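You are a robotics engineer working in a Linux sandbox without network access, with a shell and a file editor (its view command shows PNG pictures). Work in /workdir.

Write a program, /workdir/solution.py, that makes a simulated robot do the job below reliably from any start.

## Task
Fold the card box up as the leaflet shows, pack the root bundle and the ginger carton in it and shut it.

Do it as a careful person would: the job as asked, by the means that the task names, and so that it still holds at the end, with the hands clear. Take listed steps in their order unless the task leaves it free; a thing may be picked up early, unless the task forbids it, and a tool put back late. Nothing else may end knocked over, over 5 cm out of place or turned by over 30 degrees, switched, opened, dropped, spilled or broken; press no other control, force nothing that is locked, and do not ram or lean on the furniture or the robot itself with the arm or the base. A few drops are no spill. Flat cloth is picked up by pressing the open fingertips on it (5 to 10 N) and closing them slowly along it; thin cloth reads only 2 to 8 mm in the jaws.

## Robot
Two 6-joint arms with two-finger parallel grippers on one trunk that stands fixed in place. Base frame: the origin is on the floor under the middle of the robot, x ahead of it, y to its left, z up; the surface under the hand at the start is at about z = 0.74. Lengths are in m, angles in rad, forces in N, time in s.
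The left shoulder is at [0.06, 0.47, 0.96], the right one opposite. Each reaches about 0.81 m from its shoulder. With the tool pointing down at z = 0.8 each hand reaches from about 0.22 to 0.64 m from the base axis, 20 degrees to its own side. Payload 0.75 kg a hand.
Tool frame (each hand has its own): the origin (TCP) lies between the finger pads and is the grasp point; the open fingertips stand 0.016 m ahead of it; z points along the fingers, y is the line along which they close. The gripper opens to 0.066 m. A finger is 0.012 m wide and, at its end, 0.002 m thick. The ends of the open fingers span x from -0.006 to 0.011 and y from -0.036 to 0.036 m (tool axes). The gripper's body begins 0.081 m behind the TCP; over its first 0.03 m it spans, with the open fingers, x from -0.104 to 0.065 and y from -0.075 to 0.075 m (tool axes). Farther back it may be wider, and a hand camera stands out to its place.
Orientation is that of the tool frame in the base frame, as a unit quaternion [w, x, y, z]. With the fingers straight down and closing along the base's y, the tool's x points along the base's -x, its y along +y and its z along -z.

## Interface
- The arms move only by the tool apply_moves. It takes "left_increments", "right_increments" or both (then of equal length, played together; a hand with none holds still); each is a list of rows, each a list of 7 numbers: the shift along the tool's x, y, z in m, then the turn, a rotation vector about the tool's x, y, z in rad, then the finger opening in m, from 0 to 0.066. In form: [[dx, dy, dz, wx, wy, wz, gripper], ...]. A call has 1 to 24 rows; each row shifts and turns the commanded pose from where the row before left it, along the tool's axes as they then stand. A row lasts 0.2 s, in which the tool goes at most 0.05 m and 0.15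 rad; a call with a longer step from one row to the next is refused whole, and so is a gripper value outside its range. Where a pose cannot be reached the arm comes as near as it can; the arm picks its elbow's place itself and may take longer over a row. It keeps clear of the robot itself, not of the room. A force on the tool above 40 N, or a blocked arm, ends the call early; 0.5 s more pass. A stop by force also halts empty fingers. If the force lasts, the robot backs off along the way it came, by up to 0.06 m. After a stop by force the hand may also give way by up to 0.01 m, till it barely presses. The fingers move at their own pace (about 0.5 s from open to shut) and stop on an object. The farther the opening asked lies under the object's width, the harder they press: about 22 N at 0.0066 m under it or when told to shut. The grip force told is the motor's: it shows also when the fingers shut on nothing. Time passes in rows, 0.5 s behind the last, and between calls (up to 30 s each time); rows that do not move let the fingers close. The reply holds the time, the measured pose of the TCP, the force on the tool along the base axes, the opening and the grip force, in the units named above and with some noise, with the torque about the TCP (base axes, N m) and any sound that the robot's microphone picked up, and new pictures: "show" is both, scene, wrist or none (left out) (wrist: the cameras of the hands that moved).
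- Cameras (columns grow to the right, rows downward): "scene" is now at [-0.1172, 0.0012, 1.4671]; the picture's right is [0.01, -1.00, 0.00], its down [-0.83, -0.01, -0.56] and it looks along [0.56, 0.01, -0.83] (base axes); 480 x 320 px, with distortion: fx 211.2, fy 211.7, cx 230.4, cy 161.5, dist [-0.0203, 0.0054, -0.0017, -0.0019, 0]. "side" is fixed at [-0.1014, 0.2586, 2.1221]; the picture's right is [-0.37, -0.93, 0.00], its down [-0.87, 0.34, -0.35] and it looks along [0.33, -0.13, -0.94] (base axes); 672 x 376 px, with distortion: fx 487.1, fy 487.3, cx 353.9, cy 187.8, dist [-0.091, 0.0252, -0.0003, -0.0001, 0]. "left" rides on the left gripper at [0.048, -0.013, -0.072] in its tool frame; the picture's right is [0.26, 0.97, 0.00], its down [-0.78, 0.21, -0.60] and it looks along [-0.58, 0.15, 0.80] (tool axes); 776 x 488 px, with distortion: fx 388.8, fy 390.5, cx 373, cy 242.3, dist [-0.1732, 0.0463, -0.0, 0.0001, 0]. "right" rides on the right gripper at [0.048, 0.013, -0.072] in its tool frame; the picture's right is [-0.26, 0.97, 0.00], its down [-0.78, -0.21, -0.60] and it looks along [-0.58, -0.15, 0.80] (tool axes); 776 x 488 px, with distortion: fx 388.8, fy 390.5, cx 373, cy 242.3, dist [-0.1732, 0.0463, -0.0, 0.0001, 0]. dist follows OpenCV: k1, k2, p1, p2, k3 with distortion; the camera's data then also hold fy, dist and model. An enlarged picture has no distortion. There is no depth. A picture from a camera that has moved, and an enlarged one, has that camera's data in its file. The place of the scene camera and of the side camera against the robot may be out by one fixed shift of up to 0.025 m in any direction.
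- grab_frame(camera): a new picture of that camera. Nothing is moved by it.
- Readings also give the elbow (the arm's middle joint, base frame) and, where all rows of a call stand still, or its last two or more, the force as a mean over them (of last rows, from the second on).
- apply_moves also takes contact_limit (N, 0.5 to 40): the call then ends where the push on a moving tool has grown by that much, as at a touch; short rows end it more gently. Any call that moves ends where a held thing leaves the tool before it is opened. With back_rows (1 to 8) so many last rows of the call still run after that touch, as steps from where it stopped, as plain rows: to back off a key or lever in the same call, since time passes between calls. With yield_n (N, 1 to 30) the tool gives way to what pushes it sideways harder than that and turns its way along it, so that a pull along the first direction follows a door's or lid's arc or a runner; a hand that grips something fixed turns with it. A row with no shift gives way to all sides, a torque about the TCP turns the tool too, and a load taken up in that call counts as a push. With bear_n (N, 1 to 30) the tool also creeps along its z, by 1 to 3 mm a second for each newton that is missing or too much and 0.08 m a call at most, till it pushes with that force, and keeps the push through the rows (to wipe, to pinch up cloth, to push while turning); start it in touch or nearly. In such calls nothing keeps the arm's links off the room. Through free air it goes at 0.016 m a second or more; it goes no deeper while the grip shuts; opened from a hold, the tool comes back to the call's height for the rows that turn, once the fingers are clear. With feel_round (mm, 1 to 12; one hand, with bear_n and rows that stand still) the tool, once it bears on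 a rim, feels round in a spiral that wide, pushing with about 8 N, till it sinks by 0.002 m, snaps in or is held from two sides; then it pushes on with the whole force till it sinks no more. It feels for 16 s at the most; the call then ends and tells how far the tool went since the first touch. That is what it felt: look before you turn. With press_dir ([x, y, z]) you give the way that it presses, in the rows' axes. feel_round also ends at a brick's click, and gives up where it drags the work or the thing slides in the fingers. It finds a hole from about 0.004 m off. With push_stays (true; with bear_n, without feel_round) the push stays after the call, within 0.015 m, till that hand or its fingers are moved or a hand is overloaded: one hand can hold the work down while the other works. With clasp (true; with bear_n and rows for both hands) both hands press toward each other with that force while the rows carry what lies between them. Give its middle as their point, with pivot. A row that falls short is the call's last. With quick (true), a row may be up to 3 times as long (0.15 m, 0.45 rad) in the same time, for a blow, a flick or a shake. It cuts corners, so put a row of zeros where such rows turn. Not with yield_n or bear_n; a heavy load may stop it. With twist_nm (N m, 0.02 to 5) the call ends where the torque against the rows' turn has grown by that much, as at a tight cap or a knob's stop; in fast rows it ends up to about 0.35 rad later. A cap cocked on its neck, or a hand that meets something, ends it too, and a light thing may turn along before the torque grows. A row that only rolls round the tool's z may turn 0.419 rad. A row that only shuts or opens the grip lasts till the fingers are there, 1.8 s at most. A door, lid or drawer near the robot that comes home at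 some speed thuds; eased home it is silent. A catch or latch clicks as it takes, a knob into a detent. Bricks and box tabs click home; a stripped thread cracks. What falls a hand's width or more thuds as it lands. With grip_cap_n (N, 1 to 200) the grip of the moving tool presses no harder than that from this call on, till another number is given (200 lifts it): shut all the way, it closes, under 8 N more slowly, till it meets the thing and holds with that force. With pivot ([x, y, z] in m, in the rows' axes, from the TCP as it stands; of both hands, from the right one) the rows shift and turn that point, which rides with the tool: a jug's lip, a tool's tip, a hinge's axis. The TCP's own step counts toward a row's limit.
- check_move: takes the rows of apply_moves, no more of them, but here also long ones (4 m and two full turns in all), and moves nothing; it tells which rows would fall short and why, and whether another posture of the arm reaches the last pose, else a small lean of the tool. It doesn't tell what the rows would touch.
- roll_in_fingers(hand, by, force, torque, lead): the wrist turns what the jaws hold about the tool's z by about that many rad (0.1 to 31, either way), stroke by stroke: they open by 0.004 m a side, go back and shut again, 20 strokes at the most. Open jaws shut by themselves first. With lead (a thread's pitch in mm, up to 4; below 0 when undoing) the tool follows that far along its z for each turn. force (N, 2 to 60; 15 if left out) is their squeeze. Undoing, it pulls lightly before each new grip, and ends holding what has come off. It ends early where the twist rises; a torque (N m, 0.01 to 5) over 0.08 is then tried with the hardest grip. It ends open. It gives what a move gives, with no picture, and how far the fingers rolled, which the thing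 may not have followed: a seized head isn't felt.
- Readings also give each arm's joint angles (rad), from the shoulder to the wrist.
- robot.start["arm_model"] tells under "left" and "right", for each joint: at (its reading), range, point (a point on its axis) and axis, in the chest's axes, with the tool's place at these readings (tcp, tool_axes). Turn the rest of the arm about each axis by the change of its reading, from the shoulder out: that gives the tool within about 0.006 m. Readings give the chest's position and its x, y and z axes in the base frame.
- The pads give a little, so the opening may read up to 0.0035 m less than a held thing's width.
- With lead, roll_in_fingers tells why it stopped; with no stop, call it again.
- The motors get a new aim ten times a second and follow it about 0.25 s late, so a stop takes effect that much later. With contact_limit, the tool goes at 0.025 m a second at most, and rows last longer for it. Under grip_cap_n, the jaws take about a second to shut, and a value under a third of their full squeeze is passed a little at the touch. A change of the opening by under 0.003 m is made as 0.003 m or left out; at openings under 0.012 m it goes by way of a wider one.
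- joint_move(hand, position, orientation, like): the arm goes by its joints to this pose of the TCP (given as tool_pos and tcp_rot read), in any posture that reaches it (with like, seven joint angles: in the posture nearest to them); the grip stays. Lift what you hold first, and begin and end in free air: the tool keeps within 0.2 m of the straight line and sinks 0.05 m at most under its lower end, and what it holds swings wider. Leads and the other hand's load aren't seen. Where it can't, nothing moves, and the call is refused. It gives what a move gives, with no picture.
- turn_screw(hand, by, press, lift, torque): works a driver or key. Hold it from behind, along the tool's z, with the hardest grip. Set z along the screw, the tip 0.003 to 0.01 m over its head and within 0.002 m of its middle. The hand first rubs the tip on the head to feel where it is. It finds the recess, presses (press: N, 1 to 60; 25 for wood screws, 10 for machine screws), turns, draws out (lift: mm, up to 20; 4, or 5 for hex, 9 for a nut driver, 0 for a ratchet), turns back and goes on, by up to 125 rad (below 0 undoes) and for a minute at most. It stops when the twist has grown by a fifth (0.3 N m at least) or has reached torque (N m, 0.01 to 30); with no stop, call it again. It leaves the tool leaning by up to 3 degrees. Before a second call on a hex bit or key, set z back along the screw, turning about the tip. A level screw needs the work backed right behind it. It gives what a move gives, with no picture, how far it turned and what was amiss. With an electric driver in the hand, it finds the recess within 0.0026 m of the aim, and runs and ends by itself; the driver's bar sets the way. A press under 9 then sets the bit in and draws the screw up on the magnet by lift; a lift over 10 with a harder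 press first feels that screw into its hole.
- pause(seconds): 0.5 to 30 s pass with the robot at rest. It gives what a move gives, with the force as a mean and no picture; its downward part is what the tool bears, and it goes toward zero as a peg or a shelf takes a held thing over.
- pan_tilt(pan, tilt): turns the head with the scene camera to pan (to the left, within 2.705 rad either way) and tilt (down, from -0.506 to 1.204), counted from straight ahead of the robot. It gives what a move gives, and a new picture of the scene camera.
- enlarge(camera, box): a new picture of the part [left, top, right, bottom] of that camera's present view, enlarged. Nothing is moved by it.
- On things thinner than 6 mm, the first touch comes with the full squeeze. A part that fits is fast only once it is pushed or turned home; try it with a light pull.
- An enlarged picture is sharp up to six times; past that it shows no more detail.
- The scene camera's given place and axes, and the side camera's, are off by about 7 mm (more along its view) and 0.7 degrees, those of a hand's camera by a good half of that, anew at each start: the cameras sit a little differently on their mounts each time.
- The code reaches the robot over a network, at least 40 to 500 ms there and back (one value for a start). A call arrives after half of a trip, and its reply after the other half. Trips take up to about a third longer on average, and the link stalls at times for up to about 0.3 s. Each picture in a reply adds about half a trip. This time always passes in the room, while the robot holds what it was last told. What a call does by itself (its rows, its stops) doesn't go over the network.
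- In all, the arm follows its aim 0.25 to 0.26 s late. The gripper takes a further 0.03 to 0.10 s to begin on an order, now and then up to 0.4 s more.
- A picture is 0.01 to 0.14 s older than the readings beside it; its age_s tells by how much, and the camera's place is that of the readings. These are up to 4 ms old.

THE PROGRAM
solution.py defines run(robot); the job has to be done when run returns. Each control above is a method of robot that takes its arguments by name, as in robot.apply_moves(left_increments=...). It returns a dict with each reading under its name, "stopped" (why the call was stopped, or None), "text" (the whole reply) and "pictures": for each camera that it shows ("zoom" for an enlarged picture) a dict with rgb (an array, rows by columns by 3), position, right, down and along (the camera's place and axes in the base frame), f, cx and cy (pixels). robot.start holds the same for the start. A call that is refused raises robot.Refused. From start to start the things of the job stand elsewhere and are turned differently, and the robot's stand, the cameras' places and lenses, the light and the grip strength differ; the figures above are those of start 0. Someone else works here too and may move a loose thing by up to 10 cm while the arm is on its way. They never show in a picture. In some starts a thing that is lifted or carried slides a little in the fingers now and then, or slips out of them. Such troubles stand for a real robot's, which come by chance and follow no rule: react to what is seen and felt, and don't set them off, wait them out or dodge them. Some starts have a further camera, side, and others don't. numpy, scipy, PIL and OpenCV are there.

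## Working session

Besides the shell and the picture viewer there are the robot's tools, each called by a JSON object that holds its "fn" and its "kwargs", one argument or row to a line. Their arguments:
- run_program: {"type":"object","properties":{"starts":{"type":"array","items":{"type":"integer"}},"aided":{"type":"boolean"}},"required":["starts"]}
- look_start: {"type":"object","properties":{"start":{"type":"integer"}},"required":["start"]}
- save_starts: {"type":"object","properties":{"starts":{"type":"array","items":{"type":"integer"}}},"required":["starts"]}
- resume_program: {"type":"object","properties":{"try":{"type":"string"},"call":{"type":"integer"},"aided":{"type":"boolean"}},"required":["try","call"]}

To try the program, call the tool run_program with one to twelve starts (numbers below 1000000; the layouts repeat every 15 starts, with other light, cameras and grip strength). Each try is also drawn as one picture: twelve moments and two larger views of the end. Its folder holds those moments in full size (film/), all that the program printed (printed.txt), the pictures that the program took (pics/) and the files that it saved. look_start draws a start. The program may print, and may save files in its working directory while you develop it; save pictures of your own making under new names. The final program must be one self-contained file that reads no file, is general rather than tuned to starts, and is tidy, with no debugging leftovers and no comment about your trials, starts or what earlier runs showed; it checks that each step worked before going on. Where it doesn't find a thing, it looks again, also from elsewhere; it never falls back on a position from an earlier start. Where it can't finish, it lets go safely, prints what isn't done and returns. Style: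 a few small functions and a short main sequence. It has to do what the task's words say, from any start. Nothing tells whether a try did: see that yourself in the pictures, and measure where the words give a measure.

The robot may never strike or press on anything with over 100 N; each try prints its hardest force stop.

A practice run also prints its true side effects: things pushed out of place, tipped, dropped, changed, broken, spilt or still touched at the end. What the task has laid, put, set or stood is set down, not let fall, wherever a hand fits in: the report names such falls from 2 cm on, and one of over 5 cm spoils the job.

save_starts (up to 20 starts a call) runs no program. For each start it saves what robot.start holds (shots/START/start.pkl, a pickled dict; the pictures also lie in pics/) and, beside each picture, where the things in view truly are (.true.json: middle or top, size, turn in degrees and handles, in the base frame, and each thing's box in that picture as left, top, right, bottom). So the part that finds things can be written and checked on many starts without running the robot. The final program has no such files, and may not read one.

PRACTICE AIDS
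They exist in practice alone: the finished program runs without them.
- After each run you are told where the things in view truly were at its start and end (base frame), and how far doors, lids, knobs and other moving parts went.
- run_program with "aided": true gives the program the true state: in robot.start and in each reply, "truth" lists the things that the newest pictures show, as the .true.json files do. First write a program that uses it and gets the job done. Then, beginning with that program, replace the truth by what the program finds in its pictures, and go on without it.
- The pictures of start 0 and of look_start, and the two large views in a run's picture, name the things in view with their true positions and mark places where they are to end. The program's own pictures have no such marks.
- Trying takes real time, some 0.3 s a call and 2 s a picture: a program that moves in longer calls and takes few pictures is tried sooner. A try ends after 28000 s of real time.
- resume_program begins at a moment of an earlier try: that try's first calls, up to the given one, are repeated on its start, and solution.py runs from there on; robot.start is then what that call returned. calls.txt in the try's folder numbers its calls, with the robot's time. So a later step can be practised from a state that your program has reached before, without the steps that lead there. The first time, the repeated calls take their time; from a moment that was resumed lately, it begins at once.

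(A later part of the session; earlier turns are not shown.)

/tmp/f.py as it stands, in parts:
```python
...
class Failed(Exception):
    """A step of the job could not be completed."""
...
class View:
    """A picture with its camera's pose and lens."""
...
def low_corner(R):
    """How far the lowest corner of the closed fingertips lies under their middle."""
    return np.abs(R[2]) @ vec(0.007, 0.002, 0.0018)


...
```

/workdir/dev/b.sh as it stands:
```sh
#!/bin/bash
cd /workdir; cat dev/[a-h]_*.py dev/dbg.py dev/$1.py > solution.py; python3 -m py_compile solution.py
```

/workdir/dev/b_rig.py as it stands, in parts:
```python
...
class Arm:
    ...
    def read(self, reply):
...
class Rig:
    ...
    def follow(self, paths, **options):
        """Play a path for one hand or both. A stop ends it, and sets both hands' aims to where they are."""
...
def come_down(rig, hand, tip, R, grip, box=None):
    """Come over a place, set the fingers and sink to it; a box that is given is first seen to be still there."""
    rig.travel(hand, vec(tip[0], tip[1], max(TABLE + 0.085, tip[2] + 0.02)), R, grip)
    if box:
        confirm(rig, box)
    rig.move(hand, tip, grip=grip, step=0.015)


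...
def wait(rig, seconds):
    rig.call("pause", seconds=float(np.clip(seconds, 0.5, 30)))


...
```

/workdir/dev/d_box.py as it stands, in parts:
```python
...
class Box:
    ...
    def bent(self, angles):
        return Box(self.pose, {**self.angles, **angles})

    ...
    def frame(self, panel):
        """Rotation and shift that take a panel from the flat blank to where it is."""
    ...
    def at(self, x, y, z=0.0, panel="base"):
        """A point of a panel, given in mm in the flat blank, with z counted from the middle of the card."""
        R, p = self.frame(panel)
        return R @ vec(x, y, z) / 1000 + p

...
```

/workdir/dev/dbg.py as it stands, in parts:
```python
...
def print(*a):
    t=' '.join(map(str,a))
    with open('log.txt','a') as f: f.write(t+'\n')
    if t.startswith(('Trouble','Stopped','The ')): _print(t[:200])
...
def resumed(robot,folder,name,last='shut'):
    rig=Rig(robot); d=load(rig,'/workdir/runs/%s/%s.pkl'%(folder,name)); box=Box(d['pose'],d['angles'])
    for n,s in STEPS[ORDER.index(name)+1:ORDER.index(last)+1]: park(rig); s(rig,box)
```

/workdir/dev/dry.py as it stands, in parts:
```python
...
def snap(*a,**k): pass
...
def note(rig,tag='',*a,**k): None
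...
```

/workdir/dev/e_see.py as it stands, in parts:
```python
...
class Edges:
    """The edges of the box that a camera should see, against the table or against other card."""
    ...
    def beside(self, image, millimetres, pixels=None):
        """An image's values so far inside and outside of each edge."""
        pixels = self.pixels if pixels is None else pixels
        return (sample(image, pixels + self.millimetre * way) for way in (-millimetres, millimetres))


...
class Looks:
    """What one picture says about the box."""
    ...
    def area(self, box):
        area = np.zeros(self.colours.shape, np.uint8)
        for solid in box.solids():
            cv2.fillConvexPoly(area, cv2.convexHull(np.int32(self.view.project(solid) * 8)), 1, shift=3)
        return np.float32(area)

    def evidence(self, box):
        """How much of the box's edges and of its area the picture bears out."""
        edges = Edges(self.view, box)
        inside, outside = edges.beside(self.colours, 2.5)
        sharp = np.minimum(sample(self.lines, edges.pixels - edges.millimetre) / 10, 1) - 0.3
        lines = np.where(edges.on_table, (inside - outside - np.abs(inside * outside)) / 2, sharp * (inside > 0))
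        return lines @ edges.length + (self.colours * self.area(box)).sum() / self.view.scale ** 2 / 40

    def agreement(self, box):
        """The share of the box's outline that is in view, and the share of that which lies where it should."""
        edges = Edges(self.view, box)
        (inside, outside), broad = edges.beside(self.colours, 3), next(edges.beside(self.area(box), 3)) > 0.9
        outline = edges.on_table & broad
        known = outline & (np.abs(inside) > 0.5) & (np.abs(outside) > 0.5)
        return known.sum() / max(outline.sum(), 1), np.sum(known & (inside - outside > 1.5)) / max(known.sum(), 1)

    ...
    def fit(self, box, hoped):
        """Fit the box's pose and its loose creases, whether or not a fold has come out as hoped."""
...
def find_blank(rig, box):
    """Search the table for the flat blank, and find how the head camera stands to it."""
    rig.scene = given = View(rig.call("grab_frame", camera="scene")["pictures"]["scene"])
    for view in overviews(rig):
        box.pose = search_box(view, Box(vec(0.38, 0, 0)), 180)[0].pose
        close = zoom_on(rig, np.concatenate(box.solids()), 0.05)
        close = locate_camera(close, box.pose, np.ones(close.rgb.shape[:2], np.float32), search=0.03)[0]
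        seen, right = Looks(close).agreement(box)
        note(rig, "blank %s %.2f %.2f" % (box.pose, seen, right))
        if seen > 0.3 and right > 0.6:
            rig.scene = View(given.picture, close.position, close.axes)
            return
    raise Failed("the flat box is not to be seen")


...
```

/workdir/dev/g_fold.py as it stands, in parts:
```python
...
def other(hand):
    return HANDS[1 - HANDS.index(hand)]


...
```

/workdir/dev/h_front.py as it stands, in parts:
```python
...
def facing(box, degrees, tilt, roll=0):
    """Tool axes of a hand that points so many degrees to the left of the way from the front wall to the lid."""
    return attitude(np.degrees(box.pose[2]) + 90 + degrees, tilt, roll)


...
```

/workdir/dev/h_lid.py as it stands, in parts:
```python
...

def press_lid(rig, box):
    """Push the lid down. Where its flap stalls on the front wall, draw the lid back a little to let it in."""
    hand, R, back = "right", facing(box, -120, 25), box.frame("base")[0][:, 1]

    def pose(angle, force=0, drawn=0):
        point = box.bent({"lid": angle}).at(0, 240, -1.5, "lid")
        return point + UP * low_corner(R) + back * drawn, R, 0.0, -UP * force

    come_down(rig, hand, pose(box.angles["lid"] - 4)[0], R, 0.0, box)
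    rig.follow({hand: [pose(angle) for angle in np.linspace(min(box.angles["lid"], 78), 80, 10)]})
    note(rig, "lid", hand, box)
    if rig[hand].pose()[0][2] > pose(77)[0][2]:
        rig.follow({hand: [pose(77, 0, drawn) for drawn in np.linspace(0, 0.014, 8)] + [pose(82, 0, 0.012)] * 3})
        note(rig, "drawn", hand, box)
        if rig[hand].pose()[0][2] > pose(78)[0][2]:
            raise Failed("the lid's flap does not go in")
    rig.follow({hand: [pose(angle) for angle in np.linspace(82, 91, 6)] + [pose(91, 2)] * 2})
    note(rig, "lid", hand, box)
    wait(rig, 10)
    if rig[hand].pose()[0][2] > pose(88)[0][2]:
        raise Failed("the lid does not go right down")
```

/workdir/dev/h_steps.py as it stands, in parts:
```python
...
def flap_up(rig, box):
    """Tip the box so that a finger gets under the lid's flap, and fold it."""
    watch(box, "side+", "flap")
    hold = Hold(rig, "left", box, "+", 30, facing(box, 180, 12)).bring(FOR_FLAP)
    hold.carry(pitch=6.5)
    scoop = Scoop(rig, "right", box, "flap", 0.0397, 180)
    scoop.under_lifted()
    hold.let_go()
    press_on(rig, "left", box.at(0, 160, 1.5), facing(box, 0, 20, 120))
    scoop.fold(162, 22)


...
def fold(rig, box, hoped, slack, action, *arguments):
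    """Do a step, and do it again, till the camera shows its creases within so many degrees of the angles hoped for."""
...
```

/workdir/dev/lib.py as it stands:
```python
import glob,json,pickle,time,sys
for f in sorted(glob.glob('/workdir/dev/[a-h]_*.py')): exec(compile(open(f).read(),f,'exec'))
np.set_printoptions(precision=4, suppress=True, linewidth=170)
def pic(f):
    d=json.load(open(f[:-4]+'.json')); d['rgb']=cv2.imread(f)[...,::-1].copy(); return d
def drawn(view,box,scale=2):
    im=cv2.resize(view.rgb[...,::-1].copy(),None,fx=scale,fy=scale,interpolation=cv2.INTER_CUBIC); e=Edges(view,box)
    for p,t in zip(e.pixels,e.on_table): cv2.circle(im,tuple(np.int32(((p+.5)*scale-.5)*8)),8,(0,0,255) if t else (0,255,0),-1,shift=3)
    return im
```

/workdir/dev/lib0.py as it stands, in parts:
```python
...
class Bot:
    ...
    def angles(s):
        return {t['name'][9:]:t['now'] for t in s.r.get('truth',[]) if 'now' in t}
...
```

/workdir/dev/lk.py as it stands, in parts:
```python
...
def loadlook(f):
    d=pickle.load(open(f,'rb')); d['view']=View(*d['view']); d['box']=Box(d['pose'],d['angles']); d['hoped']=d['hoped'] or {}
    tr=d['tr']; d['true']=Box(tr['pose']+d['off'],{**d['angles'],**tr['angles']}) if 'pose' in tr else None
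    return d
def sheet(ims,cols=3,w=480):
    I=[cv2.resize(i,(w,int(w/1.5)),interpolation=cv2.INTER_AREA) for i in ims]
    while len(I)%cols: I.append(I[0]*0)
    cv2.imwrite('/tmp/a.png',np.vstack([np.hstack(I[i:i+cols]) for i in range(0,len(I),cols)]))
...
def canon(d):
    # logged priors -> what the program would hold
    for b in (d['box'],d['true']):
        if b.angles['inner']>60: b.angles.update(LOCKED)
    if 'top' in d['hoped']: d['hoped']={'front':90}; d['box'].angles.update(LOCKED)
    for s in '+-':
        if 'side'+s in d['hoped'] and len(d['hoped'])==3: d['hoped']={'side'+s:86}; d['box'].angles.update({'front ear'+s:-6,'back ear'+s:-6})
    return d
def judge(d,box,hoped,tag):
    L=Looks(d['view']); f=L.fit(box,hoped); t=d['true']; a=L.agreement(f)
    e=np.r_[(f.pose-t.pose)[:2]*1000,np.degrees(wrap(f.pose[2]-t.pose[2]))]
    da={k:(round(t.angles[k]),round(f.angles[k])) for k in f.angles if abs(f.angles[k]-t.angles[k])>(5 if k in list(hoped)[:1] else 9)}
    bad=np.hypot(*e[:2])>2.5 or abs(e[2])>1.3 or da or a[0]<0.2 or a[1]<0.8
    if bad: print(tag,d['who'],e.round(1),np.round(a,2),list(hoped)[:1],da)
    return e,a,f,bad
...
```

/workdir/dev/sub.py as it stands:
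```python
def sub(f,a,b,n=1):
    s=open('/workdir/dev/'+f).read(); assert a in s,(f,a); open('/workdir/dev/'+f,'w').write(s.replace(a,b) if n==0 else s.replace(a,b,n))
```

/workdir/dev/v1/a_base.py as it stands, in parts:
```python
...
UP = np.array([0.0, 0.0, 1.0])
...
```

View /tmp/a.png

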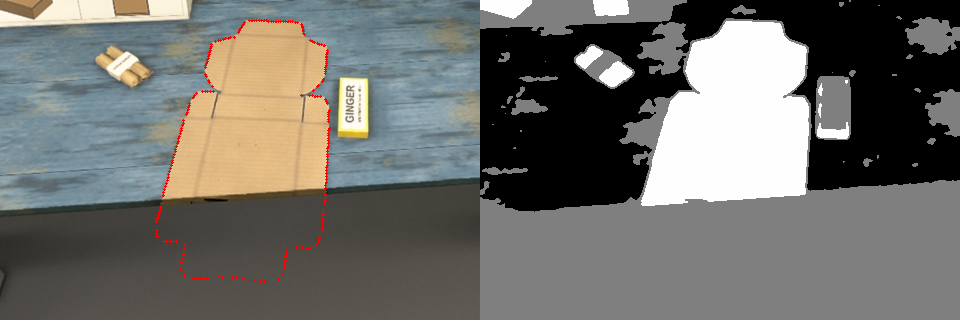

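```bash
cd /workdir/dev; cp -r /workdir/dev/[a-h]_*.py bak/ 2>/dev/null; python3 - <<'E'
from sub import sub
sub('e_see.py','''        edges = Edges(self.view, box)
        (inside, outside), broad = edges.beside(self.colours, 3), next(edges.beside(self.area(box), 3)) > 0.9
''','''        edges, reach = Edges(self.view, box), 3 / min(self.view.scale, 1)
        (inside, outside), broad = edges.beside(self.colours, reach), next(edges.beside(self.area(box), reach)) > 0.9
''')
sub('e_see.py','if seen > 0.3 and right > 0.6:','if seen > 0.25 and right > 0.6:')
E
cat > /tmp/t.py <<'E'
import sys; sys.argv=['x']
exec(open('/workdir/dev/lk.py').read())
import os
run=os.environ['RUN']; sig=float(os.environ['SIG']); gain=float(os.environ['GAIN'])
E=[];A=[];S=[]
for f in sorted(glob.glob('/workdir/runs/%s/look*.pk'%run)):
    d=loadlook(f)
    if not d['true'] or isinstance(d['off'],int): continue
    d=canon(d); v=d['view']; p=dict(v.picture); im=np.float32(p['rgb'])
    if sig: im=cv2.GaussianBlur(im,(0,0),sig)
    p['rgb']=np.uint8(np.clip(im*gain,0,255)); d['view']=View(p,v.position,v.axes)
    r=judge(d,d['box'],d['hoped'],run[-3:]+' '+f[-6:-3]); E.append(r[0]); A.append(r[1]); S.append(v.scale)
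print(run,sig,gain,len(E),'max',np.abs(E).max(0).round(1),'agree min',np.min(A,0).round(2),'scale',np.round([min(S),max(S)],2))
E
nproc; for r in 053_start103 053_start113; do for c in "0 1" "1.0 1.12"; do set -- $c; (RUN=$r SIG=$1 GAIN=$2 OMP_NUM_THREADS=1 python3 /tmp/t.py > /tmp/o_$r_$1_$r.txt 2>&1 &) ; done; done; sleep 150; cat /tmp/o_*.txt | cut -c1-200
```

```text
2
103 228 survey [ 0.5 -0.3  0.5] [0.95 0.79] ['front'] {'front': (48, 30), 'top': (38, 84), 'inner': (2, 98)}
103 357 survey [-0.2  0.6  0. ] [0.95 0.99] ['back'] {'wing+': (54, 65)}
103 358 survey [-0.2  0.6  0.1] [0.95 0.98] [] {'wing+': (54, 67)}
103 360 confirm [-0.1  0.4  0. ] [0.81 1.  ] [] {'wing+': (54, 70)}
103 388 survey [ 0.2  0.4 -0. ] [0.9  0.88] [] {'lid': (17, 7)}
103 406 survey [-0.1  0.6 -0.1] [0.89 0.72] [] {}
103 434 survey [0.7 1.4 0.3] [0.91 1.  ] ['back'] {'flap': (104, 125)}
103 436 confirm [0.6 1.2 0.3] [0.8 1. ] [] {'flap': (104, 127)}
103 443 survey [0.  1.3 0.5] [0.96 1.  ] ['lid'] {'flap': (103, 124)}
053_start103 0.0 1.0 49 max [1.6 2.4 0.8] agree min [0.37 0.72] scale [0.63 1.19]
113 227 survey [1.4 0.2 0.3] [0.85 0.77] ['front'] {'front': (48, 33), 'top': (41, 83), 'inner': (2, 100)}
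113 435 survey [ 0.1 -0.2 -0.2] [0.7  0.98] ['back'] {'flap': (104, 123)}
113 437 confirm [ 0.  -0.1 -0.1] [0.59 0.97] [] {'flap': (104, 124)}
113 444 survey [ 0.2 -0.3 -0.1] [0.81 1.  ] ['lid'] {'flap': (103, 123)}
053_start113 0.0 1.0 49 max [1.6 1.7 0.8] agree min [0.44 0.77] scale [0.7  1.37]
103 228 survey [ 0.4 -0.3  0.5] [0.94 0.8 ] ['front'] {'front': (48, 30), 'top': (38, 83), 'inner': (2, 98)}
103 358 survey [-0.2  0.6  0.1] [0.96 0.99] [] {'wing+': (54, 67)}
103 360 confirm [-0.1  0.5  0. ] [0.82 1.  ] [] {'wing+': (54, 70)}
103 388 survey [0.3 0.4 0.1] [0.85 0.73] [] {}
103 406 survey [-0.   0.6 -0.1] [0.88 0.73] [] {}
103 434 survey [0.6 1.4 0.3] [0.92 1.  ] ['back'] {'flap': (104, 125)}
103 436 confirm [0.6 1.3 0.3] [0.79 1.  ] [] {'flap': (104, 127)}
103 443 survey [0.  1.2 0.5] [0.96 1.  ] ['lid'] {'flap': (103, 124)}
053_start103 1.0 1.12 49 max [1.9 2.1 0.7] agree min [0.37 0.73] scale [0.63 1.19]
113 227 survey [1.3 0.2 0.3] [0.82 0.76] ['front'] {'front': (48, 32), 'top': (41, 83), 'inner': (2, 99)}
113 435 survey [ 0.1 -0.2 -0.1] [0.66 0.99] ['back'] {'flap': (104, 123)}
113 437 confirm [0.1 0.  0. ] [0.6  0.97] [] {'flap': (104, 125)}
113 444 survey [ 0.3 -0.3 -0.1] [0.79 1.  ] ['lid'] {'lid': (92, 87), 'flap': (103, 118)}
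053_start113 1.0 1.12 49 max [1.6 1.8 0.8] agree min [0.41 0.76] scale [0.7  1.37]
```

```bash
cd /workdir/dev; cat > /tmp/t.py <<'E'
import sys; sys.argv=['x']
exec(open('/workdir/dev/lk.py').read())
ims=[]
for n in (388,406,434):
    d=loadlook('/workdir/runs/053_start103/look%03d.pk'%n); L=Looks(d['view']); f=L.fit(d['box'],d['hoped'])
    print(n,{k:round(v) for k,v in d['box'].angles.items()},{k:round(v) for k,v in f.angles.items()},d['tr']['angles'],L.agreement(f))
    ims.append(drawn(d['view'],f))
sheet(ims,3,600)
E
python3 /tmp/t.py
```

```text
388 {'base': 0, 'front': 90, 'top': 82, 'inner': 98, 'back': 47, 'lid': 16, 'flap': 106, 'side+': 90, 'front ear+': 90, 'back ear+': 85, 'wing+': 52, 'side-': 90, 'front ear-': 90, 'back ear-': 89, 'wing-': 53} {'base': 0, 'front': 90, 'top': 82, 'inner': 98, 'back': 52, 'lid': 7, 'flap': 108, 'side+': 90, 'front ear+': 90, 'back ear+': 85, 'wing+': 52, 'side-': 90, 'front ear-': 90, 'back ear-': 89, 'wing-': 50} {'side+': 90.2, 'back ear+': 89.3, 'front ear+': 89.6, 'back': 45.2, 'front': 89.5, 'wing+': 53.9, 'side-': 88.8, 'lid': 17.0, 'back ear-': 90.0, 'front ear-': 89.6, 'wing-': 54.1, 'flap': 103.5, 'top': 81.8, 'inner': 97.3} (np.float64(0.8995983935742972), np.float64(0.8794642857142857))
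406 {'base': 0, 'front': 90, 'top': 82, 'inner': 98, 'back': 52, 'lid': 7, 'flap': 108, 'side+': 90, 'front ear+': 90, 'back ear+': 85, 'wing+': 52, 'side-': 90, 'front ear-': 90, 'back ear-': 89, 'wing-': 50} {'base': 0, 'front': 90, 'top': 82, 'inner': 98, 'back': 52, 'lid': 8, 'flap': 109, 'side+': 90, 'front ear+': 90, 'back ear+': 85, 'wing+': 47, 'side-': 90, 'front ear-': 90, 'back ear-': 89, 'wing-': 50} {'side+': 89.6, 'back ear+': 89.3, 'front ear+': 89.6, 'back': 45.2, 'front': 89.5, 'wing+': 53.9, 'side-': 88.8, 'lid': 17.0, 'back ear-': 90.0, 'front ear-': 89.6, 'wing-': 54.1, 'flap': 103.5, 'top': 81.8, 'inner': 97.2} (np.float64(0.8859934853420195), np.float64(0.7169117647058824))
434 {'base': 0, 'front': 90, 'top': 82, 'inner': 98, 'back': 45, 'lid': 16, 'flap': 102, 'side+': 90, 'front ear+': 90, 'back ear+': 85, 'wing+': 53, 'side-': 90, 'front ear-': 90, 'back ear-': 89, 'wing-': 54} {'base': 0, 'front': 90, 'top': 82, 'inner': 98, 'back': 88, 'lid': 61, 'flap': 125, 'side+': 90, 'front ear+': 90, 'back ear+': 81, 'wing+': 88, 'side-': 90, 'front ear-': 90, 'back ear-': 88, 'wing-': 92} {'side+': 89.5, 'back ear+': 90.0, 'front ear+': 89.6, 'back': 90.5, 'front': 89.5, 'wing+': 87.3, 'side-': 88.8, 'lid': 60.5, 'back ear-': 90.0, 'front ear-': 89.6, 'wing-': 86.6, 'flap': 103.5, 'top': 81.8, 'inner': 97.2} (np.float64(0.908), np.float64(0.9955947136563876))
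```

View /tmp/a.png

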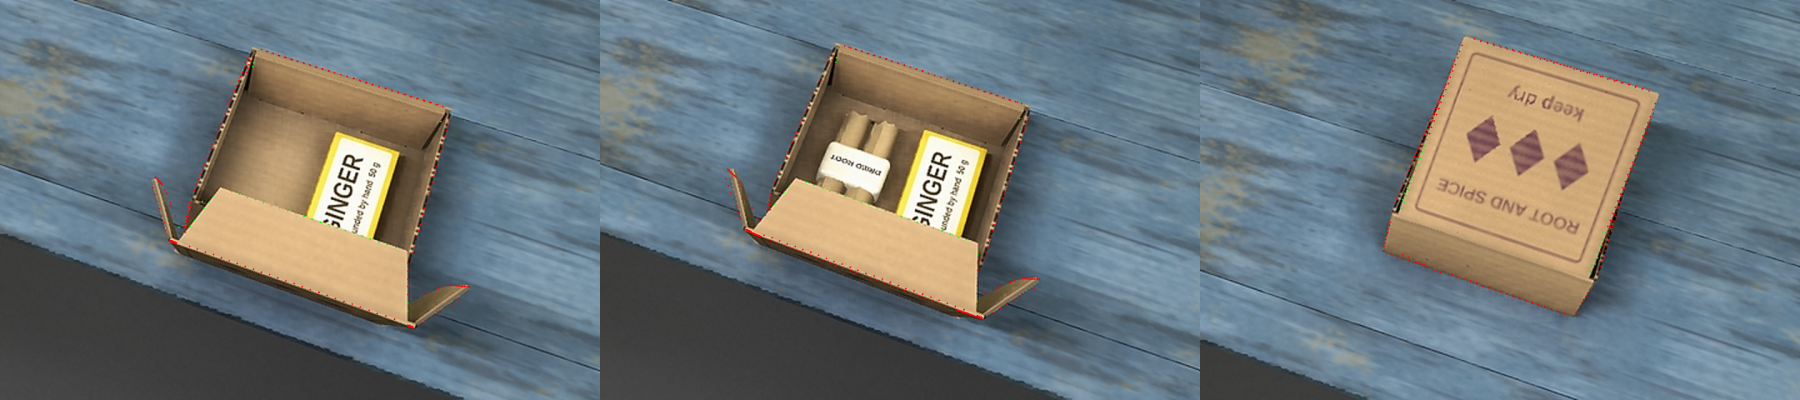

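```bash
cd /workdir; for d in runs/053_* runs/051_*; do echo $d $(grep -h "sweep.* lf=\|flap=" $d/log.txt | sed 's/.*lf=\([0-9]*\).*/sw=\1/; s/.*\(flap=.*\)/\1/' | tr '\n' ' ') $(grep -h "^lid #" $d/log.txt | head -1 | cut -c1-90); done; cat dev/d_box.py
```

```text
runs/053_start102 sw=167 flap=104(101) lid #447 r err [1. 1.3 0.3] F [-15. 15. 5.] w 0.0 lid=79 llw=87 rlw=88 bw=90
runs/053_start103 sw=166 flap=104(103) lid #438 r err [1.5 0.7 1.3] F [-9. 8. 6.] w 0.0 lid=77 llw=87 rlw=88 bw=90
runs/053_start107 sw=161 flap=101(100) lid #457 r err [ 1.6 -0.9 6.1] F [-15. 16. 7.] w 0.0 lid=75 llw=87 rlw=88 rs=90 bw=90
runs/053_start108 sw=166 flap=104(104) lid #434 r err [1.7 1.7 1.6] F [-13. 15. 4.] w 0.0 lid=79 llw=87 rlw=87 bw=90
runs/053_start111 sw=166 flap=104(103) lid #429 r err [-0. 1. 0.8] F [-17. 16. 4.] w 0.0 lid=77 llw=87 rlw=87 bw=90
runs/053_start112 sw=164 flap=104(103) lid #445 r err [1.1 0.7 2. ] F [-15. 14. 4.] w 0.0 lid=79 rlw=88 bw=90
runs/053_start113 sw=168 flap=104(103) lid #439 r err [0.7 1.2 1.9] F [-14. 16. 5.] w 0.0 lid=78 llw=87 rlw=87 bw=90
runs/053_start114 sw=160 flap=101(102) lid #437 r err [0.9 0.6 2.6] F [-14. 13. 4.] w 0.0 lid=76 llw=87 rlw=87 bw=90
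runs/053_start115 sw=171 flap=104(103) lid #449 r err [1.4 0.8 2. ] F [-12. 13. 5.] w 0.0 lid=78 llw=87 rlw=88 bw=90
runs/053_start116 sw=161 flap=101(99) lid #457 r err [0.1 0.1 1.2] F [-14. 13. 6.] w 0.0 lid=78 llw=87 rlw=88 bw=90
runs/053_start117 sw=164 flap=102(102) lid #461 r err [ 0.5 0.3 -0.6] F [-14. 15. 5.] w 0.0 lid=78 llw=87 rlw=87 bw=90
runs/053_start118
runs/051_start15 sw=164 flap=103(100) lid #494 r err [1.1 0.3 2.6] F [-6. 8. 6.] w 0.0 lid=78 rlw=88 bw=90
runs/051_start17 sw=164 flap=104(103) lid #478 r err [0.8 0.7 1. ] F [-15. 15. 4.] w 0.0 lid=79 llw=87 rlw=88 bw=90
runs/051_start19 sw=165 flap=103(102) lid #512 r err [0.2 0.9 1.7] F [-14. 15. 4.] w 0.0 lid=76 llw=87 rlw=88 bw=90
runs/051_start20 sw=163 flap=103(102) lid #468 r err [1. 0.6 2. ] F [-11. 13. 6.] w 0.0 lid=77 llw=87 rlw=87 bw=90
runs/051_start21 sw=164 flap=103(103) lid #442 r err [0.2 0.7 1. ] F [-15. 15. 5.] w 0.0 lid=77 llw=87 rlw=88 bw=90
runs/051_start22 sw=162 flap=102(98) lid #513 r err [-0.7 -0.2 1.3] F [-15. 14. 4.] w 0.0 lid=79 rlw=88 bw=90
runs/051_start24 sw=166 flap=104(103) lid #468 r err [1.4 1.4 3.3] F [-14. 14. 4.] w 0.0 lid=76 llw=87 rlw=87 bw=90
runs/051_start25 sw=162 flap=101(101) lid #484 r err [1.3 1.1 1.2] F [-16. 15. 5.] w 0.0 lid=80 llw=87 rlw=88 bw=90
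runs/051_start26 sw=165 flap=104(103) lid #496 r err [0.2 0.7 2.9] F [-14. 15. 5.] w 0.0 lid=76 llw=87 rlw=87 bw=90
runs/051_start28 sw=164 flap=104(102) lid #460 r err [1.2 0.6 1.9] F [-13. 12. 5.] w 0.0 lid=76 llw=87 rlw=87 bw=90
runs/051_start29 sw=166 flap=103(103) lid #481 r err [0.4 0.8 2. ] F [-15. 15. 5.] w 0.0 lid=77 llw=87 rlw=88 bw=90
runs/051_start38 sw=170 flap=104(101) lid #459 r err [ 0.4 1.6 -0.1] F [-15. 16. 4.] w 0.0 lid=80 llw=87 rlw=88 bw=90


# ---------------------------------------------------------------- the folding box

def both_ways(half):
    return half + [(-x, y) for x, y in half[::-1]]


def mirrored(panels):
    """The panels of the +X half together with their mirror images."""
    result = {}
    for s, sign in ((1, "+"), (-1, "-")):
        for name, (parent, (x, y), (dx, dy), corners) in panels.items():
            result[name + sign] = (parent + sign * (parent in panels), (s * x, y), (s * dx, dy),
                                   [(s * x, y) for x, y in corners[::s]])
    return result


# name: parent, a point of the crease, the way from the crease into the panel, outline (mm, in the flat blank)
PANELS = {
    "base": (None, None, None, both_ways([(76.6, -76.7), (76.6, 76.7)])),
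    "front": ("base", (0, -76.7), (0, -1), both_ways([(78, -124.7), (78, -82), (76.6, -76.7)])),
    "top": ("front", (0, -124.7), (0, -1), both_ways([(74.1, -131.3), (74.1, -124.7)])),
    "inner": ("top", (0, -131.3), (0, -1), both_ways([(24, -178.3), (26, -181.4), (58, -181.4), (60, -178.3),
                                                     (71.1, -178.3), (74.1, -131.3)])),
    "back": ("base", (0, 76.7), (0, 1), both_ways([(76.7, 76.7), (76.7, 124.7)])),
    "lid": ("back", (0, 124.7), (0, 1), both_ways([(72, 124.7), (72, 267.8)])),
    "flap": ("lid", (0, 267.8), (0, 1), both_ways([(67.3, 267.8), (55.8, 307.5)])),
    **mirrored({
        "side": ("base", (76.6, 0), (1, 0), [(76.6, -73.2), (124.6, -73.2), (124.6, 73.2), (76.6, 73.2)]),
        "front ear": ("side", (100, -73.2), (0, -1),
                      [(80.1, -134), (113, -134), (123, -114), (123, -73.2), (80.1, -73.2)]),
        "back ear": ("side", (100, 73.2), (0, 1),
                     [(79.8, 73.2), (122.8, 73.2), (122.8, 108.7), (112.8, 128.8), (79.8, 128.8)]),
        "wing": ("lid", (72, 210), (1, 0), [(72, 131.5), (80, 133), (88, 138), (96, 147), (104, 159), (112.3, 175),
                                            (112.3, 245.7), (72, 260.9)])})}


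LOCKED = {"front": 90, "top": 82, "inner": 98, **{panel + s: 89.6 for panel in ("side", "front ear") for s in "+-"}}


class Box:
    """The box's pose on the table and the angles of its creases (degrees)."""

    def __init__(self, pose, angles=None):
        self.pose = np.array(pose, float)
        self.angles = dict(angles or dict.fromkeys(PANELS, 0.0))

    def bent(self, angles):
        return Box(self.pose, {**self.angles, **angles})

    def loose(self):
        """The creases that have been folded and that nothing holds at a set angle."""
        held = LOCKED if LOCKED.items() <= self.angles.items() else ()
        return [panel for panel, angle in self.angles.items() if angle != 0 and panel not in held]

    def frame(self, panel):
        """Rotation and shift that take a panel from the flat blank to where it is."""
        parent, crease, out, _ = PANELS[panel]
        if parent is None:
            return about(2, self.pose[2]), vec(self.pose[0], self.pose[1], TABLE + CARD / 2)
        R, p = self.frame(parent)
        fold, crease = turn(vec(out[1], -out[0], 0) * np.radians(self.angles[panel])), vec(*crease, 0) / 1000
        return R @ fold, p + R @ (crease - fold @ crease)

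    def at(self, x, y, z=0.0, panel="base"):
        """A point of a panel, given in mm in the flat blank, with z counted from the middle of the card."""
        R, p = self.frame(panel)
        return R @ vec(x, y, z) / 1000 + p

    def solids(self):
        """The corners of each panel."""
        return [np.array([(x, y, z) for x, y in PANELS[panel][3] for z in (-1.5, 1.5)]) / 1000 @ R.T + p
                for panel, (R, p) in zip(PANELS, map(self.frame, PANELS))]

    def crease(self, panel):
        """A point of a panel's crease, the parent's outward direction and normal, and the crease's axis."""
        parent, point, out, _ = PANELS[panel]
        R = self.frame(parent)[0]
        out = R @ vec(*out, 0)
        return self.at(*point, 0, parent), out, R[:, 2], np.cross(out, R[:, 2])
```

```bash
cd /workdir; cat dev/f_place.py; grep -n -A12 "^def attitude\|^def low_corner\|^def low_finger\|^def intrusion" dev/a_base.py; cat dev/e27.py dev/e28.py
```

```text
# ---------------------------------------------------------------- bringing the blank to the work place

LID_AWAY, TURNING_PLACE = vec(0.335, 0.0, -np.pi / 2), vec(0.325, -0.13)
DRAG_SPOTS = [vec(s * x, y, 0) / 1000 for s in (1, -1) for x, y in
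              ((50, -155), (100, -105), (105, -45), (105, 45), (100, 100), (95, 210), (40, 285), (40, 0), (40, 190))]
HAND_CORNERS = np.array([(x, s * y, -d) for s in (1, -1) for x, y, d in (
    (22, 75, 88), (-22, 75, 88), (72, 34, 82), (72, 34, 127), (-112, 30, 108), (-112, 30, 160))]) / 1000


def low_corner(R):
    """How far the lowest corner of the closed fingertips lies under their middle."""
    return np.abs(R[2]) @ vec(0.007, 0.002, 0.0018)


def reach_of(hand, point):
    return np.linalg.norm((point - shoulder(hand))[..., :2], axis=-1)


def poking(hand, point):
    """Tool axes for a fingertip at a point: upright close by, leaning out where the arm would be stretched."""
    x, y, _ = point - shoulder(hand)
    return attitude(np.degrees(np.arctan2(y, x)), np.clip((np.hypot(x, y) - 0.45) * 270, 0, 30), 0)


def near_leaflet(points):
    """How far points reach into the far left of the table, where the leaflet stands."""
    x, y, _ = points.T
    return max(0, np.minimum(y - 0.12, x - 0.55 + 0.17 * y).max())


def intrusion(tip, R):
    """How far a hand reaches into the robot's own stand, or towards the leaflet."""
    corners = tip + HAND_CORNERS @ R.T
    return max(np.minimum(0.186 - corners[:, 0], 0.845 - corners[:, 2]).max(), near_leaflet(corners))


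def offset_to(pose, goal):
    return vec(*(goal - pose)[:2], wrap(goal[2] - pose[2]))


def next_goal(pose):
    """The work place or, where the blank would sweep into the leaflet, a place to the right at which to turn it."""
    corners = np.c_[OUTLINE, np.zeros(len(OUTLINE))]
    for goal in LID_AWAY, vec(*TURNING_PLACE, -1.0), vec(*TURNING_PLACE, pose[2] - 0.5):
        depths = [near_leaflet(placed(pose + offset_to(pose, goal) * t, corners)) for t in np.linspace(0, 1, 30)]
        if max(depths) < depths[0] + 0.005:
            return goal
    return vec(*TURNING_PLACE, pose[2])


def drag_tracks(pose, goal):
    """Tracks for a fingertip of each hand that take the blank as far towards a pose as they can.
    Where no two can be found, one fingertip draws it nearer."""
    options = []
    for part, turning in ((1.15, 1), (0.9, 1), (0.7, 1), (0.45, 1), (0.25, 1), (1.1, 0), (0.6, 0)):
        change = part * offset_to(pose, goal) * [1, 1, turning]
        steps = int(np.linalg.norm(change * [1, 1, 0.25]) / 0.01) + 2
        tracks = np.stack([placed(pose + change * t, DRAG_SPOTS, TABLE + CARD) for t in np.linspace(0, 1, steps)], 1)
        usable = {hand: [(t, reach_of(hand, t).max()) for t in tracks if 0.3 < reach_of(hand, t).min()
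                         and reach_of(hand, t).max() < 0.58 and not any(intrusion(p, poking(hand, p)) for p in t)]
                  for hand in HANDS}
        if not turning:
            options += [(part - far - 2, {hand: t}, change) for hand in HANDS for t, far in usable[hand]]
        for (left, far), (right, farther) in itertools.product(*usable.values()) if turning else ():
            apart = np.linalg.norm(left[0] - right[0])
            if apart > 0.24 and (left - right)[:, 1].min() > 0.14:
                options.append((part + 2 * apart - far - farther, {"left": left, "right": right}, change))
    if not options:
        raise Failed("the blank is out of reach")
    return max(options, key=lambda option: option[0])[1:]


def drag(rig, box):
    """Press the closed fingertips on the flat blank and draw it along the table. One that pushes outwards digs in
    by itself; the others have to press harder."""
    tracks, change = drag_tracks(box.pose, next_goal(box.pose))
    paths = {}
    for hand, track in tracks.items():
        poses = [(p, poking(hand, p)) for p in [track[0]] * 2 + list(track)]
        stroke, outward = track[-1] - track[0], np.subtract(*reach_of(hand, track[[-1, 0]]))
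        force = 5 + 5 * min((np.linalg.norm(stroke) - outward) / max(np.linalg.norm(stroke), 0.02), 1.4)
        paths[hand] = [(p + UP * low_corner(R), R, 0.0, -UP * force) for p, R in poses]
        come_down(rig, hand, paths[hand][0][0] + UP * 0.005, paths[hand][0][1], 0.0, box if len(paths) == 1 else None)
    rig.follow(paths)
    box.pose = box.pose + 0.8 * change


def place_blank(rig, box):
    """Bring the flat blank before the robot, with its lid pointing away."""
    for _ in range(20):
        if near(box.pose, LID_AWAY, 0.012, 4):
            return
        attempt(rig, drag, box)
        survey(rig, box)
    raise Failed("the blank could not be brought to the work place")
56:def attitude(heading, tilt, roll):
57-    """Tool axes: fingers tilted from straight down towards a heading, then rolled (degrees)."""
58-    heading, tilt, roll = np.radians([heading, tilt, roll])
59-    return about(2, heading) @ about(1, -tilt) @ about(2, roll) @ np.diag([-1.0, 1.0, -1.0])
60-
61-
62-# ---------------------------------------------------------------- arm kinematics
63-
64-UPPER_ARM, UPPER_BEND, FOREARM, WRIST_TO_TCP, TIP = 0.3059, 0.1961, 0.3, 0.1997, 0.016
65-TOOL_AT_ZERO = np.array([[0.0, 0, 1], [0, 1, 0], [-1, 0, 0]])
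66-JOINT_RANGE = np.array([[-3.05, 3.05], [-1.81, 1.22], [0.04, 3.1], [-3.05, 3.05], [-1.83, 2.19], [-3.05, 3.05]])
67-
68-
_ci=check_item
def check_item(rig,hand):
    v,q=hand_view(rig,hand); pickle.dump(dict(view=(v.picture,v.position,v.axes),pose=rig[hand].pose(),hand=hand,truth=[t for t in rig.reply.get('truth',[]) if t['name'] in ('root bundle','ginger carton')],off=getattr(rig,'off',0)),open('held%03d.pk'%ncalls(rig),'wb'))
    _ci(rig,hand)
_pi=put_in; _ca=carry_item; STATE=dict(done=False)
DROPX={22:0.100,15:0.085,17:0.070,19:0.050,20:0.13}
def run(robot):
    global carry_item
    me=[s for s in DROPX if np.allclose(pickle.load(open('/workdir/runs/051_start%d/back_wall.pkl'%s,'rb'))['arms']['left']['q'][:3],Arm('left',robot.start).q[:3],atol=3e-4) and np.allclose(pickle.load(open('/workdir/runs/051_start%d/back_wall.pkl'%s,'rb'))['arms']['right']['q'][:3],Arm('right',robot.start).q[:3],atol=3e-4)][0]
    def carry_item(rig,hand,*poses):
        if len(poses)==3 and not STATE['done']:
            STATE['done']=True
            p=poses[1][0].copy(); p[1]=SIDE[hand]*DROPX[me]+STATE['y']
            _ca(rig,hand,poses[0],(p,poses[1][1])); rig.set_grip(hand,0.066); rig.set_grip(hand,0.0,rows=3); snap(rig,p); check_item(rig,hand)
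        _ca(rig,hand,*poses)
    global put_in
    def put_in(rig,box,*a):
        STATE['y']=box.pose[1]; _pi(rig,box,*a)
    resumed(robot,'051_start%d'%me,'back_wall')
```

```bash
cd /workdir; cat dev/h_front.py | head -90; tail -12 runs/053_start107/calls.txt | cut -c1-150; grep -n "^ *45[0-9]" runs/053_start107/calls.txt | cut -c1-160; sed -n 128,147p runs/053_start107/log.txt | cut -c1-160
```

```text
# ---------------------------------------------------------------- carrying

def facing(box, degrees, tilt, roll=0):
    """Tool axes of a hand that points so many degrees to the left of the way from the front wall to the lid."""
    return attitude(np.degrees(box.pose[2]) + 90 + degrees, tilt, roll)


class Hold:
    """A hand that pinches a side wall of the box."""

    def __init__(self, rig, hand, box, side, along, R):
        self.rig, self.hand, self.box, self.pitch = rig, hand, box, 0.0
        come_down(rig, hand, box.at(SIGN[side] * 100.6, along, 0, "side" + side), R, 0.034, box)
        pinch(rig, hand)
        note(rig, "pinched", hand, box)

    def bring(self, goal):
        """Slide the box to a pose, and see that it has come along."""
        for _ in range(3):
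            if near(self.box.pose, goal, 0.008, 3):
                return self
            self.carry(goal)
            found = look(self.rig, self.box)
            if not found or self.rig[self.hand].width < 0.0006:
                break
            self.box.pose = found.pose
        raise Failed("the box has slipped in the fingers")

    def carry(self, pose=None, pitch=0.0):
        """Slide the box to a pose, and tip it over its front edge (or, below 0, its back edge) by so many degrees."""
        start, arm = np.r_[self.box.pose, self.pitch], self.rig[self.hand]
        change = np.r_[self.box.pose if pose is None else pose, pitch] - start
        change[2] = wrap(change[2])
        frames = []
        for t in np.linspace(0, 1, int(np.linalg.norm(change / [0.012, 0.012, 0.06, 2])) + 3):
            x, y, yaw, pitch = start + change * t
            tipped = about(0, np.radians(pitch))
            frames.append((about(2, yaw) @ tipped, vec(x, y, TABLE + 0.0767 * abs(tipped[2, 1]))))
        point, R = frames[0][0].T @ (arm.aim[0] - frames[0][1]), frames[0][0].T @ arm.aim[1]
        path = [(origin + axes @ point, axes @ R, 0.0, np.zeros(3)) for axes, origin in frames[1:]]
        self.rig.follow({self.hand: path})
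        self.box.pose, self.pitch = (start + change)[:3], (start + change)[3]
        note(self.rig, "carried", self.hand, self.box)

    def let_go(self):
        if self.pitch:
            self.carry()
        self.rig.set_grip(self.hand, 0.03)
        go_up(self.rig, self.hand)


def low_finger(end, R, opening=OPEN):
    """The aim that puts the end of the lower finger at a point, but not into the table."""
    return by_finger(vec(end[0], end[1], max(end[2], TABLE + 0.002 * abs(R[2, 1]))), R, -UP, opening)


def front_bent(box, front, over):
    """The box with its front wall raised, and the inner wall bent over from it by so many degrees."""
    top = np.interp(over, [0, 20, 100, 180], [0, 11, 85, 90])
    return box.bent({"front": front, "top": top, "inner": over - top})


def raise_front(rig, hand, box):
    """With the lower finger, stand the front wall up and bend the inner wall over till it lies level."""
    def pose(stage):
        front, over, spot, tilt, opening, force = (np.interp(stage, range(5), values) for values in (
            [0, 45, 88, 89, 83], [0, 15, 22, 60, 92], [-168, -164, -163, -160, -156], [48, 46, 44, 40, 35],
            wide * vec(1, 1, 1, 0.8, 0.5), [1, 1, 1, 3, 5]))
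        bent, R = front_bent(box, front, over), facing(box, 0, tilt, 90 * SIDE[hand])
        return low_finger(bent.at(0, spot, -1.5, "inner"), R, opening), R, opening, bent.frame("inner")[0][:, 2] * force

    wide = rig[hand].grip
    for stages in np.array_split(np.linspace(0, 4, 33)[0 if wide else 3:], 4):
        rig.follow({hand: [pose(stage) for stage in stages]})
        note(rig, "front", hand, box)
    rig.move(hand, box.at(0, -160, 66), step=0.008)
    box.angles["inner"] = 8


def straddling(box, hand, stage):
    """Stages 0 to 3 of rolling the front wall over: one finger on the inner wall, the other behind the front wall."""
    front, over, spot, tilt, gap, force = (np.interp(stage, range(4), values) for values in (
        [57, 84, 86, 89], [94, 94, 130, 158], [-164, -164, -169, -179], [56, 25, 3, 0], [0, 1, 6, 2], [0, 3, 5, 3]))
    bent, R = front_bent(box, front, over), facing(box, 0, tilt, 90 * SIDE[hand])
    end, inward = bent.at(0, spot, -1.5, "inner"), bent.frame("front")[0][:, 2]
    opening = (end - bent.at(0, -100, -1.5 - gap, "front")) @ inward / abs(R[:, 1] @ inward)
    return by_finger(end, R, inward, opening), R, opening, -UP * force

494 1308.5 s apply_moves
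495 1311.4 s apply_moves
496 1313.9 s apply_moves
497 1324.9 s pause
498 1326.2 s apply_moves
499 1327.5 s apply_moves
500 1329.2 s apply_moves
501 1331.8 s apply_moves
502 1334.7 s apply_moves
503 1335.1 s enlarge
504 1337.9 s apply_moves
505 1340.0 s apply_moves
450:450 1176.3 s apply_moves
451:451 1180.0 s joint_move
452:452 1183.6 s joint_move
453:453 1184.0 s enlarge
454:454 1193.1 s apply_moves
455:455 1193.5 s enlarge
456:456 1195.5 s apply_moves
457:457 1198.4 s apply_moves
458:458 1201.6 s apply_moves
459:459 1204.1 s apply_moves
item down #417 l err [ 1.5  1.4 -0.3] F [-5. -1. 11.] w 48.3 
labels {'left': np.float32(0.7779651), 'right': np.float32(0.71740294)} #424  
CHECKPOINT pack call 424
  t 1123.4
pinched #429 l err [ 1.8  2.8 -2.8] F [1. 1. 7.] w 1.8 bw=45
carried #430 l err [ 1.9  1.2 -2.5] F [17. 17.  3.] w 1.8 
tuck #443 l err [ 0.2  0.  -0.2] F [12.  3.  4.] w 0.0 
tuck #443 r err [-0.3  0.9  0.9] F [-12.   3.   5.] w 0.0 
tuck #444 l err [ 2.4 -0.6  0. ] F [14.  5.  3.] w 0.0 llw=91 rlw=92 lid=22
tuck #444 r err [-1.5 -1.2  0.9] F [-12.   5.   4.] w 0.0 
tuck #445 l err [ 3.4 -1.3 -0.4] F [11.  7.  5.] w 0.0 rlw=91 lid=30 bw=74
tuck #445 r err [-1.2 -1.4 -1.1] F [-11.   9.   6.] w 0.0 
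tuck #446 l err [ 1.5 -1.  -1.3] F [10.  9.  6.] w 0.0 llw=90 rlw=93 lid=36 lbe=90
tuck #446 r err [-1.5 -0.1 -1.2] F [-10.   9.   8.] w 0.0 
tuck #447 l err [ 2.9 -1.  -1.6] F [10.  9.  8.] w 0.0 lid=49
tuck #447 r err [-0.6 -2.7 -0.5] F [-10.  10.   9.] w 0.0 
tuck #448 l err [ 2.3 -1.3 -1.5] F [11.  8.  9.] w 0.0 llw=89 rlw=94 lid=61
tuck #448 r err [-0.9 -1.6  0.2] F [-10.   8.  10.] w 0.0 
LOOK #453 survey BAD [0.436 0.003 1.588] [ 1.  -1.1  0.1] back=90(89) lid=61(61) wing+=88(88) wing-=87(94)
lid #457 r err [ 1.6 -0.9  6.1] F [-15.  16.   7.] w 0.0 lid=75 llw=87 rlw=88 rs=90 bw=90
```

```bash
cd /workdir/dev; python3 - <<'E'
from sub import sub
s=open('h_lid.py').read()
i=s.index('def press_lid')
s=s[:i]+'''def press_lid(rig, box):
    """Push the lid down. Where its flap stalls on the front wall, the other hand backs the box, and the lid is drawn
    back a little to let the flap in."""
    hand, R, back = "right", facing(box, -120, 25), box.frame("base")[0][:, 1]

    def pose(angle, force=0, drawn=0):
        point = box.bent({"lid": angle}).at(0, 240, -1.5, "lid")
        return point + UP * low_corner(R) + back * drawn, R, 0.0, -UP * force

    def short_of(angle):
        return rig[hand].pose()[0][2] > pose(angle)[0][2]

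    come_down(rig, hand, pose(box.angles["lid"] - 4)[0], R, 0.0, box)
    rig.follow({hand: [pose(angle) for angle in np.linspace(min(box.angles["lid"], 78), 83, 12)]})
    note(rig, "lid", hand, box)
    if short_of(78):
        come_down(rig, other(hand), box.at(35, 84, 8), facing(box, 135, 35), 0.0)
        note(rig, "backed", other(hand), box)
        rig.follow({hand: [pose(81, 0, drawn) for drawn in np.linspace(0, 0.02, 11)] + [pose(84, 0, 0.016)] * 3})
        note(rig, "drawn", hand, box)
        snap(rig, box.at(0, 0, 30))
    rig.follow({hand: [pose(angle) for angle in np.linspace(84, 91, 6)] + [pose(91, 2)] * 2})
    note(rig, "lid", hand, box)
    wait(rig, 10)
    if short_of(88):
        raise Failed("the lid does not go right down")
'''
open('h_lid.py','w').write(s)
sub('h_steps.py','scoop.fold(162, 22)','scoop.fold(166, 24)')
E
cat > e29.py <<'E'
def run(robot):
    resumed(robot,'053_start107','pack')
E
./b.sh e29
```

```text
(no output)
```

{"fn": "resume_program", "kwargs": {
  "try": "053_start107",
  "call": 424,
  "aided": true
}}

```text
start 107: the program crashed; ended at 1343 s after 82 calls; force stops 0; side effects: none; picture: runs/054_start107/film.png
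truly, at the start (base frame, m): card box middle [0.499, 0.013, 0.741], turned 9.0 degrees; root bundle middle [0.47, 0.422, 0.751], turned -89.0 degrees; card box inside top [0.499, 0.015, 0.743], turned 9.0 degrees; ginger carton middle [0.331, -0.305, 0.75], turned 144.0 degrees; card box left front ear middle [0.416, -0.104, 0.741], turned to -0.0 degrees (shut 90.0, open 0.0); card box left side middle [0.4, -0.003, 0.741], turned to -0.0 degrees (shut 90.0, open 0.0); card box left lid wing middle [0.377, 0.195, 0.741], turned to 0.0 degrees (shut 90.0, open 0.0); card box left back ear middle [0.383, 0.096, 0.741], turned to 0.0 degrees (shut 90.0, open 0.0); card box front wall middle [0.515, -0.086, 0.741], turned to -0.0 degrees (shut 90.0, open 0.0); card box wall top middle [0.52, -0.113, 0.741], turned to -0.0 degrees (shut 90.0, open 0.0); card box inner wall middle [0.524, -0.14, 0.741], turned to 0.0 degrees (shut 90.0, open 0.0); card box lid middle [0.467, 0.207, 0.741], turned to 0.0 degrees (shut 90.0, open 0.0); card box back wall middle [0.482, 0.112, 0.741], turned to -0.0 degrees (shut 90.0, open 0.0); card box lid flap middle [0.452, 0.296, 0.741], turned to 0.0 degrees (shut 90.0, open 0.0); card box right lid wing middle [0.556, 0.224, 0.741], turned to 0.0 degrees (shut 90.0, open 0.0); card box right front ear middle [0.615, -0.072, 0.741], turned to -0.0 degrees (shut 90.0, open 0.0)
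truly, at the end (base frame, m): card box middle [0.499, 0.005, 0.741], turned 86.0 degrees; root bundle middle [0.493, 0.033, 0.754], turned -3.0 degrees; card box inside top [0.497, 0.005, 0.743], turned 86.0 degrees; ginger carton middle [0.488, -0.043, 0.753], turned 177.0 degrees
truly, parts that move: card box left front ear turns from 90 (shut) to 0 (open) degrees: -0 at the start, -13.1 to 150.6 on the way, 89.8 at the end; card box left side turns from 90 (shut) to 0 (open) degrees: -0 at the start, -0 to 140.8 on the way, 88.7 at the end; card box left lid wing turns from 90 (shut) to 0 (open) degrees: 0 at the start, -0.1 to 103.6 on the way, 87.1 at the end; card box left back ear turns from 90 (shut) to 0 (open) degrees: 0 at the start, -13.1 to 148 on the way, 89.7 at the end; card box front wall turns from 90 (shut) to 0 (open) degrees: -0 at the start, -0 to 91 on the way, 89.5 at the end; card box wall top turns from 90 (shut) to 0 (open) degrees: -0 at the start, -0.1 to 98.7 on the way, 81.7 at the end; card box inner wall turns from 90 (shut) to 0 (open) degrees: 0 at the start, 0 to 106 on the way, 97.4 at the end; card box lid turns from 90 (shut) to 0 (open) degrees: 0 at the start, -1.1 to 75.4 on the way, 74.8 at the end
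Trouble: the lid does not go right down
Trouble: the lid does not go right down
Trouble: the lid does not go right down
Trouble: the lid does not go right down
Traceback (most recent call last):
  File "solution.py", line 1906, in run
    resumed(robot,'053_start107','pack')
    ~~~~~~~^^^^^^^^^^^^^^^^^^^^^^^^^^^^^
  File "solution.py", line 1904, in resumed
    for n,s in STEPS[ORDER.index(name)+1:ORDER.index(last)+1]: park(rig); s(rig,box)
                                                                          ~^^^^^^^^^
  File "solution.py", line 1896, in go
    step(rig,box)
    ~~~~^^^^^^^^^
  File "solution.py", line 1812, in shut
    raise Failed("the lid does not stay shut")
<run_path>.Failed: the lid does not stay shut
```

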